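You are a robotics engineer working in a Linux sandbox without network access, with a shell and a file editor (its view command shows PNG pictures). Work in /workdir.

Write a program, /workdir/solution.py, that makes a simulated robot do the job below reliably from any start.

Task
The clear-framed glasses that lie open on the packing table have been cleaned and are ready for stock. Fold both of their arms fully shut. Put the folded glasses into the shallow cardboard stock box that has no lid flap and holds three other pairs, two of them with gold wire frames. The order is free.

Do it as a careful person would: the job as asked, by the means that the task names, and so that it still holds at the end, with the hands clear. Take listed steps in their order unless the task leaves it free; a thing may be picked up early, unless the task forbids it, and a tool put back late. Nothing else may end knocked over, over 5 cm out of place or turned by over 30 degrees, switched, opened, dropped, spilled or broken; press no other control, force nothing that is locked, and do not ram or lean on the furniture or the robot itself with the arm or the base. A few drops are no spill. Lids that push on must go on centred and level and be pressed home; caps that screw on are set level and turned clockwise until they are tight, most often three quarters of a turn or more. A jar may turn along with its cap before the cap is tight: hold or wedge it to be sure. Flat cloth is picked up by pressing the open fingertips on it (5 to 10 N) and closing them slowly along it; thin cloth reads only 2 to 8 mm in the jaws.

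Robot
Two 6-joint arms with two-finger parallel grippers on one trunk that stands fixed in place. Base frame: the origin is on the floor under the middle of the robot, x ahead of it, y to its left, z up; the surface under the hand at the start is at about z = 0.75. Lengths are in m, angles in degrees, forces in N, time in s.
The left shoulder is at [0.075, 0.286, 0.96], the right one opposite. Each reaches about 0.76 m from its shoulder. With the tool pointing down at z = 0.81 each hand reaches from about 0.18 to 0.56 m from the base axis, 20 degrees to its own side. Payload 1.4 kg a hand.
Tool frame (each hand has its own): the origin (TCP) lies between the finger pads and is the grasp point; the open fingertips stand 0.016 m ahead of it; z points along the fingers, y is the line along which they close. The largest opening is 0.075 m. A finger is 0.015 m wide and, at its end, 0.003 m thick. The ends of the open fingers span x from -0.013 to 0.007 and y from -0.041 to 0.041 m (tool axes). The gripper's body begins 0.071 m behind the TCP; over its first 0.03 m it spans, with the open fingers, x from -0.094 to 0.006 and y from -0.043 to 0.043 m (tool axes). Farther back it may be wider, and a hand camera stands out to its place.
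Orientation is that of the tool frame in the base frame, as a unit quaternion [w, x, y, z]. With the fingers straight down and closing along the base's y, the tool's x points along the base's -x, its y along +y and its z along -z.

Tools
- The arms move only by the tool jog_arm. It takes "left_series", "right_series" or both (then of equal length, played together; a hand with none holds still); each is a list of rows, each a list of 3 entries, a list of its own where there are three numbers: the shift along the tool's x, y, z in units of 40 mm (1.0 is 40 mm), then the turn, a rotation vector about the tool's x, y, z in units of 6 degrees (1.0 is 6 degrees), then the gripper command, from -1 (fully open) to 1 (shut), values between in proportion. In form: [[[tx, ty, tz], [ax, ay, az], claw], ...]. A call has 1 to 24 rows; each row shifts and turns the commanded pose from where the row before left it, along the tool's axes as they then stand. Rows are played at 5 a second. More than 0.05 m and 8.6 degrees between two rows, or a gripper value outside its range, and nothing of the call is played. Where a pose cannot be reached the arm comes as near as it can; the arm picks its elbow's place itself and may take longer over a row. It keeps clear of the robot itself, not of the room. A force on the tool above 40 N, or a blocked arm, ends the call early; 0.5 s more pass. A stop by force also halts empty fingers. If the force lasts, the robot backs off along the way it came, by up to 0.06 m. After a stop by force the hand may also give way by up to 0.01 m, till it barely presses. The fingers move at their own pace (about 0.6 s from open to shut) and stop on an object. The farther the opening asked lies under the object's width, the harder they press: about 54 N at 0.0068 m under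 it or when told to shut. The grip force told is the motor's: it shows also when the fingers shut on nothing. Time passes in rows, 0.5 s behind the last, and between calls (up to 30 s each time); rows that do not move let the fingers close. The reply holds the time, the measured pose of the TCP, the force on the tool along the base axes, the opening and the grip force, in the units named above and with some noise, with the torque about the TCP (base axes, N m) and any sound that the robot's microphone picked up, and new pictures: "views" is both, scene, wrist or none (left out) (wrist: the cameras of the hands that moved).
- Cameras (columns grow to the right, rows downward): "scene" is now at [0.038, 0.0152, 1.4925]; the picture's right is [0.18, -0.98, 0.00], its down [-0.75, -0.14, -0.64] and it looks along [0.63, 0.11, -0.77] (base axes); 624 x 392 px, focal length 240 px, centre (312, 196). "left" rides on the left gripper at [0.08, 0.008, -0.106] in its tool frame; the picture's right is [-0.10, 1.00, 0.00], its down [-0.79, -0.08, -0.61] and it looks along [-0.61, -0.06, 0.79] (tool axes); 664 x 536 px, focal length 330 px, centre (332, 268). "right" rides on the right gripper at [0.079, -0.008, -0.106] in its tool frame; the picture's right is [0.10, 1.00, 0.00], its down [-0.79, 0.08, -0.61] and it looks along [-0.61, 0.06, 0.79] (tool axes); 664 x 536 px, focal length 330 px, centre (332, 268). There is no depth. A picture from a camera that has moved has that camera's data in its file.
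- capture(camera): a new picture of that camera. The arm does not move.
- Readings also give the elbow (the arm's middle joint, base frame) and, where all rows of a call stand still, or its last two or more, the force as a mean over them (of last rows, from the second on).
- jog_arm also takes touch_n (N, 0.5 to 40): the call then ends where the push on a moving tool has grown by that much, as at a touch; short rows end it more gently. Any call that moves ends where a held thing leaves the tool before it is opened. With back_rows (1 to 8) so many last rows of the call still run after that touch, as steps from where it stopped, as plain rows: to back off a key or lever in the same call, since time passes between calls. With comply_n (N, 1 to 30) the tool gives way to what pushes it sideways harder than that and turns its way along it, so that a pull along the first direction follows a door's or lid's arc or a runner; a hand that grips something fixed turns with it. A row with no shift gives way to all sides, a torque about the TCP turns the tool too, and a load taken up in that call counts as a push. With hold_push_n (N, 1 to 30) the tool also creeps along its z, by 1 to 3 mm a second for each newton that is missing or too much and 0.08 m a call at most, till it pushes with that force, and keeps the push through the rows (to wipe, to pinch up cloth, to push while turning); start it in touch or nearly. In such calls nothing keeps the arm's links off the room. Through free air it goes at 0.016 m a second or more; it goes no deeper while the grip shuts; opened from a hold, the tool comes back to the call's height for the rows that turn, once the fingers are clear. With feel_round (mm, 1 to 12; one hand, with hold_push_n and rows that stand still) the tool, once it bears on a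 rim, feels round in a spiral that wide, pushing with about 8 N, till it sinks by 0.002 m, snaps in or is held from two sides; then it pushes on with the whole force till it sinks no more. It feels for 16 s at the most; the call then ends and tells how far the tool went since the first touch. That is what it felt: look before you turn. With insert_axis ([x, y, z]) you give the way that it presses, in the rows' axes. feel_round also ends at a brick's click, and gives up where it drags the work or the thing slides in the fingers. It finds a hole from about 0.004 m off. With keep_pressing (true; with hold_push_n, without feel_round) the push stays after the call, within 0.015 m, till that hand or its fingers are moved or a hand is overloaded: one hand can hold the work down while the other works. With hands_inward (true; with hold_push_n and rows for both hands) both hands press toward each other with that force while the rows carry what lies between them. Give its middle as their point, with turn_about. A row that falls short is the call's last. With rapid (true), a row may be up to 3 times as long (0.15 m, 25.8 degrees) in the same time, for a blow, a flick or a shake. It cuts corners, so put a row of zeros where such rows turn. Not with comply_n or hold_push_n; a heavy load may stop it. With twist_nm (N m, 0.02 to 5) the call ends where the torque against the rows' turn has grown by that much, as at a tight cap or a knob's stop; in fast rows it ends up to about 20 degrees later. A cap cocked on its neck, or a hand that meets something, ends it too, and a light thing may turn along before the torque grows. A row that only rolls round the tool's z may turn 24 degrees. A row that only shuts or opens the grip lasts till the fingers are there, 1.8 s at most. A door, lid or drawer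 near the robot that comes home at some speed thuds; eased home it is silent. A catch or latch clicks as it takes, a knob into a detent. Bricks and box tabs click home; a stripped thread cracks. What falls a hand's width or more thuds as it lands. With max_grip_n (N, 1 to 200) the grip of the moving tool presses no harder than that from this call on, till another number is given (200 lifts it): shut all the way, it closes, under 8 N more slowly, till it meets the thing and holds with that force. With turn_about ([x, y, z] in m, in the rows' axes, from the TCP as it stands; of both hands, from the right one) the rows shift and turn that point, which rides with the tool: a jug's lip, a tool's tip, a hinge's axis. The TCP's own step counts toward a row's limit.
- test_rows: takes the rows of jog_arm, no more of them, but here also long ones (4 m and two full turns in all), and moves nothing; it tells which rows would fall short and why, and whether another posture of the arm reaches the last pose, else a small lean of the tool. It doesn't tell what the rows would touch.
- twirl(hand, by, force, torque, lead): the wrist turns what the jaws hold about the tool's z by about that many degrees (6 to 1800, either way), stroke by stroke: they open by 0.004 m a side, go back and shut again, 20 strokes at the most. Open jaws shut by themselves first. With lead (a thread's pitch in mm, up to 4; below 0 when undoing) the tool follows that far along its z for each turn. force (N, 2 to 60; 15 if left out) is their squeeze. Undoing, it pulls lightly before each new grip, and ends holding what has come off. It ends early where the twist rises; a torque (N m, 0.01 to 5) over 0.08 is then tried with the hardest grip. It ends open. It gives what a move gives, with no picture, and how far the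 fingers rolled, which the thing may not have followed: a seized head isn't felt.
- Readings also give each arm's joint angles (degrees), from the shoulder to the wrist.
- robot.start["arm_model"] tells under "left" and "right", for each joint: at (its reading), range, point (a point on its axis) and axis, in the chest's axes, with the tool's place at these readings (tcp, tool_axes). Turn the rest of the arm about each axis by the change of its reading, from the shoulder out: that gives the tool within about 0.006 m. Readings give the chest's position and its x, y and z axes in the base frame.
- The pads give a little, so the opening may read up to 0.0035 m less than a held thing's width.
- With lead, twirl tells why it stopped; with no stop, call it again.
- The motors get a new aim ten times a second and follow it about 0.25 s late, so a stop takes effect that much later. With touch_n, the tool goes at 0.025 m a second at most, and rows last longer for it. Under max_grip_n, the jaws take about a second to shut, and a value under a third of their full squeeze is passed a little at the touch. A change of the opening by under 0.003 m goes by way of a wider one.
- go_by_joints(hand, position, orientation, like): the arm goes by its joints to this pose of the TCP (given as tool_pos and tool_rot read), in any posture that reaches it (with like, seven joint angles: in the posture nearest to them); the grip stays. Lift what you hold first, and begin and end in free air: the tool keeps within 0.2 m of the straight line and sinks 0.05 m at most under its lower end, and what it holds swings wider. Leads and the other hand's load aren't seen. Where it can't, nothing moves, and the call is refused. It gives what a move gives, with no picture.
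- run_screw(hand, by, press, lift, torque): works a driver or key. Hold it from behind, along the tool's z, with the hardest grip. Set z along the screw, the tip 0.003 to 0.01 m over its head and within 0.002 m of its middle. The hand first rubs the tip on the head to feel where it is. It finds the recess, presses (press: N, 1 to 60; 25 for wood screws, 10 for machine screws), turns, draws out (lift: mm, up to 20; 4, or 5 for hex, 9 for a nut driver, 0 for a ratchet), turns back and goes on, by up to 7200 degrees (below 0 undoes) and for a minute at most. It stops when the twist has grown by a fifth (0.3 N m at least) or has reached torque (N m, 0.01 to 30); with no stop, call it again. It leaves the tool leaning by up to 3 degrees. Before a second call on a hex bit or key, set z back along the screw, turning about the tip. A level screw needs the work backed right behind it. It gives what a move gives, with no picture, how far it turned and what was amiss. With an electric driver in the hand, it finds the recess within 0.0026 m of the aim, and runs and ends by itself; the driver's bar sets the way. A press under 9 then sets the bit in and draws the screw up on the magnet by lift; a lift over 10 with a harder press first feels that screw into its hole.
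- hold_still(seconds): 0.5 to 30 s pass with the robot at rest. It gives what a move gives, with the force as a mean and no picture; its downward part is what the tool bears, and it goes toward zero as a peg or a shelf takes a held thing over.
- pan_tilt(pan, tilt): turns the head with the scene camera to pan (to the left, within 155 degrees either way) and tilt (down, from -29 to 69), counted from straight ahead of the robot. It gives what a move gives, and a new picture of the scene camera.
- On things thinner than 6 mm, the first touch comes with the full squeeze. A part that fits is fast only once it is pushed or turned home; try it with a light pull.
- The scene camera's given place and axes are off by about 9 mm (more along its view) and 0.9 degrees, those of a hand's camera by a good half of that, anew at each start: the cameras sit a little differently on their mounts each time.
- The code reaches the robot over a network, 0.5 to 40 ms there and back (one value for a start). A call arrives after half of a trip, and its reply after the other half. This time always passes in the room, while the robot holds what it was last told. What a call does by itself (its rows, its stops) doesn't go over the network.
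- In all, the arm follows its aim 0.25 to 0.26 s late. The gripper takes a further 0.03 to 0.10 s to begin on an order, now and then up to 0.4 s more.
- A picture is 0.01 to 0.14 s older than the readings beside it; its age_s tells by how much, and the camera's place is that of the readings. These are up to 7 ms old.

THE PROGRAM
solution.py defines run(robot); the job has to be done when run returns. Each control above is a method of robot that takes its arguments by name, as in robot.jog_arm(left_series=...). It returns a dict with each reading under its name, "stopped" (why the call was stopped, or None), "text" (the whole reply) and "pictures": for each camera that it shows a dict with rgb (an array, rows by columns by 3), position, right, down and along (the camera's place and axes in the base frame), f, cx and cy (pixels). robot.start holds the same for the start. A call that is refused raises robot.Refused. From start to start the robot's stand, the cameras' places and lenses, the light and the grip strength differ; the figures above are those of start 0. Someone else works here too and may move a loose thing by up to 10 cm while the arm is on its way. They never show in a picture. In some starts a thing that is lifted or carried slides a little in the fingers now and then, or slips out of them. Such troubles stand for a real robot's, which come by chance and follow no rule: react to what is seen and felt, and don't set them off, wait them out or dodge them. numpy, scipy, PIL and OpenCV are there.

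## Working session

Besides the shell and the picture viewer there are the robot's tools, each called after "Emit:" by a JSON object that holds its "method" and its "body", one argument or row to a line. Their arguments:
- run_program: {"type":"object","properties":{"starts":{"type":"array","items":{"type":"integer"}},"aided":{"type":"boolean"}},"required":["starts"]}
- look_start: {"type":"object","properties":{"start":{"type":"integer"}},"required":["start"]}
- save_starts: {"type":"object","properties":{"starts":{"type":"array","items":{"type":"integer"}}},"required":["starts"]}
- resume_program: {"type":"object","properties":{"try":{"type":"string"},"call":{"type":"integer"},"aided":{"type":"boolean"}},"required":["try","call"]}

Start 0 reads:
t: 0.0
left_tool_pos: [0.2637, 0.0718, 0.9994]
left_tool_rot: [0.003, 0.002, 1.0, 0.0]
left_force: [0.0, 0.3, -0.3]
left_wrist_torque: [-0.02, -0.04, 0.01]
left_width: 0.075
left_grasp_force: 0.0
left_joint angles: [42.8, 14.2, 0.0, 84.0, 81.5, 90.3, 42.6]
left_elbow: [0.122, 0.2419, 1.2162]
right_tool_pos: [0.2816, -0.1788, 0.9991]
right_tool_rot: [0.0, 0.001, 1.0, 0.003]
right_force: [0.3, -0.2, 0.4]
right_wrist_torque: [-0.02, 0.01, -0.01]
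right_width: 0.075
right_grasp_force: 0.1
right_joint angles: [24.3, 4.2, 0.0, 95.8, 79.9, 89.7, 24.4]
right_elbow: [0.0961, -0.2838, 1.223]
chest position: [0.0, -0.0001, 0.9602]
chest axes: [[1.0, 0.0002, 0.0], [-0.0002, 1.0, 0.0], [0.0, 0.0, 1.0]]
head pan, tilt: [10.2, 49.9]
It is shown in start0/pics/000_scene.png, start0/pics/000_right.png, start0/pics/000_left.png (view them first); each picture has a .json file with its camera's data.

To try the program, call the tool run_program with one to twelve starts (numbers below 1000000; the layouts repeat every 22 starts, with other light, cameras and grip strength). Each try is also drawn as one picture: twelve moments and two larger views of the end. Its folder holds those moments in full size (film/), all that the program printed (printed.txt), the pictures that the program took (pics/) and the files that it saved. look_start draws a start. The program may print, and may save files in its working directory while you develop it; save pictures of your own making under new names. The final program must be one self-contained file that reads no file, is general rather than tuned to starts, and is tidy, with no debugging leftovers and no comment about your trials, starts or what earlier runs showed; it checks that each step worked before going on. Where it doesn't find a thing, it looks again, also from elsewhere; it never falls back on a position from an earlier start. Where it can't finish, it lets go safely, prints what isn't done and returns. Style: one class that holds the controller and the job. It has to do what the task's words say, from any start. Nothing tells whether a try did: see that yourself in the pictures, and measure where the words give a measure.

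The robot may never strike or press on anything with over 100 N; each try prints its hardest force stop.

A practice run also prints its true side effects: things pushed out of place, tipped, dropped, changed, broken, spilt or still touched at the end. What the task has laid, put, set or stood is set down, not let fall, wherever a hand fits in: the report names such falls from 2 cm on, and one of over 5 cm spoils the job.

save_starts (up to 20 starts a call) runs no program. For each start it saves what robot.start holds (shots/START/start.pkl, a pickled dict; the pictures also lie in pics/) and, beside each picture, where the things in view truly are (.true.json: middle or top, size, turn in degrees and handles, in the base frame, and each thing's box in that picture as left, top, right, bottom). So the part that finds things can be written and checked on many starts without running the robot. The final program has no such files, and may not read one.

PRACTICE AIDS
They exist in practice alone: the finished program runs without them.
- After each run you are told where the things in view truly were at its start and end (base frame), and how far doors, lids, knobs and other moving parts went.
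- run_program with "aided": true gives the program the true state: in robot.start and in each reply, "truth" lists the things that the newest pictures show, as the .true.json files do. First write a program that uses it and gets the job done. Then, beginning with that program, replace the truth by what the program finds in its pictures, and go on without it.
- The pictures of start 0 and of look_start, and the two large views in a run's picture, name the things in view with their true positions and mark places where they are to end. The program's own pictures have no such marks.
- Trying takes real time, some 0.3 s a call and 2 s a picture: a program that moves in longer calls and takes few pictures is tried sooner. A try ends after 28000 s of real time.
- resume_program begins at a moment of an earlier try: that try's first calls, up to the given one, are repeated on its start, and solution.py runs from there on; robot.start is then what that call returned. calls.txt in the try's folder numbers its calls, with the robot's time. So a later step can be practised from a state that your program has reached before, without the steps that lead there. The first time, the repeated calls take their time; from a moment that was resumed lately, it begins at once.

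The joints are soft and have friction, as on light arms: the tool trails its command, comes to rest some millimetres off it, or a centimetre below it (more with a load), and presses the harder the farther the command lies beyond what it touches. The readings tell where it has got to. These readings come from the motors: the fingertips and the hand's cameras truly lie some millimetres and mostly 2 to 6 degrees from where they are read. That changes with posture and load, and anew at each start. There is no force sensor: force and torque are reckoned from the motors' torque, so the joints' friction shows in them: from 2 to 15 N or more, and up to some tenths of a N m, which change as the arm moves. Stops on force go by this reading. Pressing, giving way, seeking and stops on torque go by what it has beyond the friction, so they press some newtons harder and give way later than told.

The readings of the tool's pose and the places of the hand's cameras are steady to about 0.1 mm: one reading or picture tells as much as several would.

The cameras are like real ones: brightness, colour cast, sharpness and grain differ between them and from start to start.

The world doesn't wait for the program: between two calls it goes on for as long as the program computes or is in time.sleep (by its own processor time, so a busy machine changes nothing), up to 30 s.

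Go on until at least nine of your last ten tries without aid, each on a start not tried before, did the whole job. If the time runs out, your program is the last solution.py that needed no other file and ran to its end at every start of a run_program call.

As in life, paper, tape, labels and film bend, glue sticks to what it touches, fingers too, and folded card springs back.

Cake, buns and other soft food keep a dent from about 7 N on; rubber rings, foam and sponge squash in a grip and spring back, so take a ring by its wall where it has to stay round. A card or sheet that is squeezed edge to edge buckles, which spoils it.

```bash
cd /workdir; ls -laR . | head -50; cat start0/pics/*.json; nproc; free -g; python3 -c "import cv2, scipy, numpy, PIL; print(cv2.__version__, scipy.__version__, numpy.__version__, PIL.__version__)"
```

```text
.:
total 16
drwxr-xr-x  4 agent agent 4096 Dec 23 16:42 .
drwxr-xr-x 22 root  root  4096 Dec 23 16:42 ..
drwxr-xr-x  2 agent agent 4096 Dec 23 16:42 pics
drwxr-xr-x  3 agent agent 4096 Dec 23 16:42 start0

./pics:
total 8
drwxr-xr-x 2 agent agent 4096 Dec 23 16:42 .
drwxr-xr-x 4 agent agent 4096 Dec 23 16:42 ..

./start0:
total 12
drwxr-xr-x 3 agent agent 4096 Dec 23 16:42 .
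drwxr-xr-x 4 agent agent 4096 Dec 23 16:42 ..
drwxr-xr-x 2 agent agent 4096 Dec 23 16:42 pics

./start0/pics:
total 1192
drwxr-xr-x 2 agent agent   4096 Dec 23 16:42 .
drwxr-xr-x 3 agent agent   4096 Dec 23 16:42 ..
-rw-r--r-- 1 agent agent    195 Jan  1  1970 000_left.json
-rw-r--r-- 1 agent agent 479674 Jan  1  1970 000_left.png
-rw-r--r-- 1 agent agent    195 Jan  1  1970 000_right.json
-rw-r--r-- 1 agent agent 417237 Jan  1  1970 000_right.png
-rw-r--r-- 1 agent agent    194 Jan  1  1970 000_scene.json
-rw-r--r-- 1 agent agent 295564 Jan  1  1970 000_scene.png
{"position": [0.1857, 0.0797, 1.105], "right": [0.0996, 0.9951, 0.001], "down": [0.7815, -0.0788, 0.619], "along": [0.616, -0.0608, -0.7854], "f": 330.1, "cx": 332.0, "cy": 268.0, "age_s": 0.026}{"position": [0.201, -0.1878, 1.1056], "right": [-0.0967, 0.9953, 0.0046], "down": [0.7866, 0.0736, 0.6131], "along": [0.6099, 0.063, -0.79], "f": 330.1, "cx": 332.0, "cy": 268.0, "age_s": 0.028}{"position": [0.038, 0.0152, 1.4925], "right": [0.178, -0.984, 0.0], "down": [-0.753, -0.1362, -0.6437], "along": [0.6334, 0.1146, -0.7653], "f": 240.1, "cx": 312.0, "cy": 196.0, "age_s": 0.046}2
               total        used        free      shared  buff/cache   available
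Mem:               3           0           3           0           0           3
Swap:              0           0           0
4.12.0 1.16.1 2.3.5 12.3.0
```

View /workdir/start0/pics/000_scene.png

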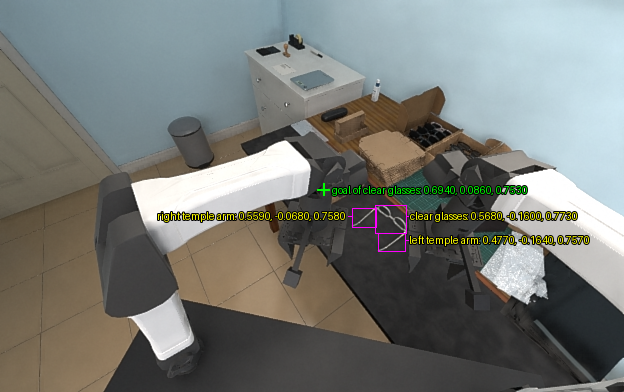

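View /workdir/start0/pics/000_right.png

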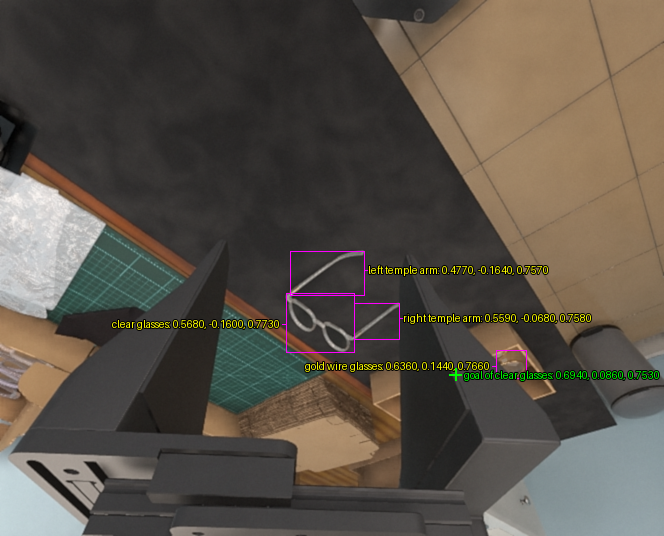

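View /workdir/start0/pics/000_left.png

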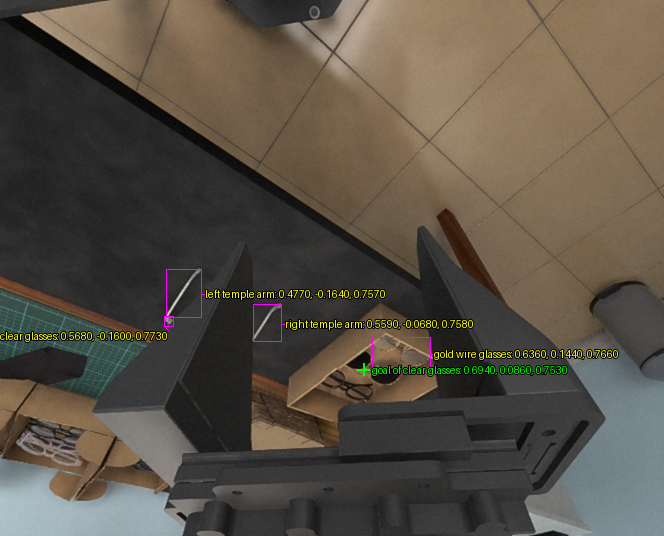

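Emit:
{"method": "save_starts", "body": {
  "starts": [0,1,2,3,4,5,6,7,8,9,10,11,12,13,14,15,16,17,18,19]
}}

```text
shots/0: start.pkl, pics/000_scene.true.json, pics/000_right.true.json, pics/000_left.true.json
shots/1: start.pkl, pics/000_scene.true.json, pics/000_right.true.json, pics/000_left.true.json
shots/2: start.pkl, pics/000_scene.true.json, pics/000_right.true.json, pics/000_left.true.json
shots/3: start.pkl, pics/000_scene.true.json, pics/000_right.true.json, pics/000_left.true.json
shots/4: start.pkl, pics/000_scene.true.json, pics/000_right.true.json, pics/000_left.true.json
shots/5: start.pkl, pics/000_scene.true.json, pics/000_right.true.json, pics/000_left.true.json
shots/6: start.pkl, pics/000_scene.true.json, pics/000_right.true.json, pics/000_left.true.json
shots/7: start.pkl, pics/000_scene.true.json, pics/000_right.true.json, pics/000_left.true.json
shots/8: start.pkl, pics/000_scene.true.json, pics/000_right.true.json, pics/000_left.true.json
shots/9: start.pkl, pics/000_scene.true.json, pics/000_right.true.json, pics/000_left.true.json
shots/10: start.pkl, pics/000_scene.true.json, pics/000_right.true.json, pics/000_left.true.json
shots/11: start.pkl, pics/000_scene.true.json, pics/000_right.true.json, pics/000_left.true.json
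shots/12: start.pkl, pics/000_scene.true.json, pics/000_right.true.json, pics/000_left.true.json
shots/13: start.pkl, pics/000_scene.true.json, pics/000_right.true.json, pics/000_left.true.json
shots/14: start.pkl, pics/000_scene.true.json, pics/000_right.true.json, pics/000_left.true.json
shots/15: start.pkl, pics/000_scene.true.json, pics/000_right.true.json, pics/000_left.true.json
shots/16: start.pkl, pics/000_scene.true.json, pics/000_right.true.json, pics/000_left.true.json
shots/17: start.pkl, pics/000_scene.true.json, pics/000_right.true.json, pics/000_left.true.json
shots/18: start.pkl, pics/000_scene.true.json, pics/000_right.true.json, pics/000_left.true.json
shots/19: start.pkl, pics/000_scene.true.json, pics/000_right.true.json, pics/000_left.true.json
```

Emit:
{"method": "save_starts", "body": {
  "starts": [20,21,22,23,24,25]
}}

```text
shots/20: start.pkl, pics/000_scene.true.json, pics/000_right.true.json, pics/000_left.true.json
shots/21: start.pkl, pics/000_scene.true.json, pics/000_right.true.json, pics/000_left.true.json
shots/22: start.pkl, pics/000_scene.true.json, pics/000_right.true.json, pics/000_left.true.json
shots/23: start.pkl, pics/000_scene.true.json, pics/000_right.true.json, pics/000_left.true.json
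shots/24: start.pkl, pics/000_scene.true.json, pics/000_right.true.json, pics/000_left.true.json
shots/25: start.pkl, pics/000_scene.true.json, pics/000_right.true.json, pics/000_left.true.json
```

```bash
cd /workdir; ls shots/0 shots/0/pics; cat shots/0/pics/000_scene.true.json; echo; cat shots/0/pics/000_left.true.json; echo; python3 -c "
import pickle
d=pickle.load(open('shots/0/start.pkl','rb'))
for k,v in d.items():
    if k=='pictures':
        for c,p in v.items(): print(c,{a:(b if a!='rgb' else b.shape) for a,b in p.items()})
    else: print(k,repr(v))
"
```

```text
shots/0:
pics
start.pkl

shots/0/pics:
000_left.json
000_left.png
000_left.true.json
000_right.json
000_right.png
000_right.true.json
000_scene.json
000_scene.png
000_scene.true.json
{"time_s": 0.0, "things": [{"name": "right temple arm", "centre": [0.559, -0.068, 0.758], "moves": "turns", "axis": [-0.08, 0.06, 0.99], "pivot": [0.609, -0.106, 0.759], "now": 0.5, "shut_open": [88.0, 0.0], "box": [352, 208, 376, 227]}, {"name": "left temple arm", "centre": [0.477, -0.164, 0.757], "moves": "turns", "axis": [0.08, -0.06, -0.99], "pivot": [0.521, -0.208, 0.758], "now": 4.0, "shut_open": [85.0, 0.0], "box": [378, 233, 405, 251]}, {"name": "clear glasses", "centre": [0.568, -0.16, 0.773], "size": [0.137, 0.047, 0.016], "yaw": -129.0, "tilt": 84, "foot_top_z": [0.748, 0.797], "box": [375, 205, 406, 233]}, {"name": "left stock box", "top": [0.694, 0.086, 0.753], "size": [0.154, 0.238], "yaw": -135.0}, {"name": "gold wire glasses", "centre": [0.636, 0.144, 0.766], "size": [0.137, 0.049, 0.016], "yaw": -133.0, "tilt": 5, "foot_top_z": [0.752, 0.78]}]}
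{"time_s": 0.0, "things": [{"name": "right temple arm", "centre": [0.559, -0.068, 0.758], "moves": "turns", "axis": [-0.08, 0.06, 0.99], "pivot": [0.609, -0.106, 0.759], "now": 0.5, "shut_open": [88.0, 0.0], "box": [253, 304, 281, 341]}, {"name": "left temple arm", "centre": [0.477, -0.164, 0.757], "moves": "turns", "axis": [0.08, -0.06, -0.99], "pivot": [0.521, -0.208, 0.758], "now": 4.0, "shut_open": [85.0, 0.0], "box": [166, 269, 201, 317]}, {"name": "clear glasses", "centre": [0.568, -0.16, 0.773], "size": [0.137, 0.047, 0.016], "yaw": -129.0, "tilt": 84, "foot_top_z": [0.748, 0.797], "box": [164, 316, 173, 326]}, {"name": "left stock box", "top": [0.694, 0.086, 0.753], "size": [0.154, 0.238], "yaw": -135.0}, {"name": "gold wire glasses", "centre": [0.636, 0.144, 0.766], "size": [0.137, 0.049, 0.016], "yaw": -133.0, "tilt": 5, "foot_top_z": [0.752, 0.78], "box": [372, 337, 430, 367]}]}
stopped None
text 't: 0.0\nleft_tool_pos: [0.2637, 0.0718, 0.9994]\nleft_tool_rot: [0.003, 0.002, 1.0, 0.0]\nleft_force: [0.0, 0.3, -0.3]\nleft_wrist_torque: [-0.02, -0.04, 0.01]\nleft_width: 0.075\nleft_grasp_force: 0.0\nleft_joint angles: [42.8, 14.2, 0.0, 84.0, 81.5, 90.3, 42.6]\nleft_elbow: [0.122, 0.2419, 1.2162]\nright_tool_pos: [0.2816, -0.1788, 0.9991]\nright_tool_rot: [0.0, 0.001, 1.0, 0.003]\nright_force: [0.3, -0.2, 0.4]\nright_wrist_torque: [-0.02, 0.01, -0.01]\nright_width: 0.075\nright_grasp_force: 0.1\nright_joint angles: [24.3, 4.2, 0.0, 95.8, 79.9, 89.7, 24.4]\nright_elbow: [0.0961, -0.2838, 1.223]\nchest position: [0.0, -0.0001, 0.9602]\nchest axes: [[1.0, 0.0002, 0.0], [-0.0002, 1.0, 0.0], [0.0, 0.0, 1.0]]\nhead pan, tilt: [10.2, 49.9]'
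t 0.0
left_tool_pos [0.2637, 0.0718, 0.9994]
left_tool_rot [0.003, 0.002, 1.0, 0.0]
left_force [0.0, 0.3, -0.3]
left_wrist_torque [-0.02, -0.04, 0.01]
left_width 0.075
left_grasp_force 0.0
left_joint angles [42.8, 14.2, 0.0, 84.0, 81.5, 90.3, 42.6]
left_elbow [0.122, 0.2419, 1.2162]
right_tool_pos [0.2816, -0.1788, 0.9991]
right_tool_rot [0.0, 0.001, 1.0, 0.003]
right_force [0.3, -0.2, 0.4]
right_wrist_torque [-0.02, 0.01, -0.01]
right_width 0.075
right_grasp_force 0.1
right_joint angles [24.3, 4.2, 0.0, 95.8, 79.9, 89.7, 24.4]
right_elbow [0.0961, -0.2838, 1.223]
chest position [0.0, -0.0001, 0.9602]
chest axes [[1.0, 0.0002, 0.0], [-0.0002, 1.0, 0.0], [0.0, 0.0, 1.0]]
head pan, tilt [10.2, 49.9]
scene {'position': array([0.038 , 0.0152, 1.4925]), 'right': array([ 0.178, -0.984,  0.   ]), 'down': array([-0.753 , -0.1362, -0.6437]), 'along': array([ 0.6334,  0.1146, -0.7653]), 'f': 240.1, 'cx': 312.0, 'cy': 196.0, 'age_s': 0.046, 'rgb': (392, 624, 3)}
right {'position': array([ 0.201 , -0.1878,  1.1056]), 'right': array([-0.0967,  0.9953,  0.0046]), 'down': array([0.7866, 0.0736, 0.6131]), 'along': array([ 0.6099,  0.063 , -0.79  ]), 'f': 330.1, 'cx': 332.0, 'cy': 268.0, 'age_s': 0.028, 'rgb': (536, 664, 3)}
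left {'position': array([0.1857, 0.0797, 1.105 ]), 'right': array([0.0996, 0.9951, 0.001 ]), 'down': array([ 0.7815, -0.0788,  0.619 ]), 'along': array([ 0.616 , -0.0608, -0.7854]), 'f': 330.1, 'cx': 332.0, 'cy': 268.0, 'age_s': 0.026, 'rgb': (536, 664, 3)}
arm_model {'left': {'at': [42.76, 14.22, 0.0, 84.0, 81.49, 90.3, 42.59], 'range': [[-148.0, 173.0], [-88.0, 118.0], [0.0, 0.0], [2.0, 175.0], [-88.0, 88.0], [2.0, 178.0], [-118.0, 118.0]], 'point': [[0.06, 0.3, -0.0409], [0.0747, 0.2864, 0.0], [0.0747, 0.2864, 0.0], [0.1223, 0.2424, 0.2559], [0.3066, 0.0719, 0.2802], [0.3359, 0.0449, 0.2064], [0.3072, 0.0717, 0.1709]], 'axis': [[0.0, 0.0, -1.0], [0.6789, 0.7342, 0.0], [0.0, 0.0, 0.0], [0.6789, 0.7342, 0.0], [0.6789, 0.7342, 0.0], [0.7342, -0.6789, 0.005], [-0.0073, -0.0004, 1.0]], 'slides': [False, False, False, False, False, False, False], 'tcp': [0.2641, 0.0719, 0.0396], 'tool_axes': [[-1.0, 0.003, -0.0073], [0.003, 1.0, 0.0005], [0.0073, 0.0004, -1.0]]}, 'right': {'at': [24.33, 4.24, 0.0, 95.83, 79.85, 89.72, 24.43], 'range': [[-148.0, 173.0], [-88.0, 118.0], [0.0, 0.0], [2.0, 175.0], [-88.0, 88.0], [2.0, 178.0], [-118.0, 118.0]], 'point': [[0.06, -0.3, -0.0409], [0.0782, -0.2917, 0.0], [0.0782, -0.2917, 0.0], [0.096, -0.2837, 0.2633], [0.3254, -0.18, 0.2795], [0.3615, -0.1637, 0.2056], [0.3254, -0.1798, 0.1702]], 'axis': [[0.0, 0.0, 1.0], [-0.4119, 0.9112, 0.0], [0.0, 0.0, 0.0], [-0.4119, 0.9112, 0.0], [-0.4119, 0.9112, 0.0], [-0.9112, -0.4119, -0.0014], [-0.0008, 0.0051, -1.0]], 'slides': [False, False, False, False, False, False, False], 'tcp': [0.2813, -0.1791, 0.0393], 'tool_axes': [[-1.0, 0.0018, 0.0008], [0.0018, 1.0, 0.0051], [-0.0008, 0.0051, -1.0]]}}
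```

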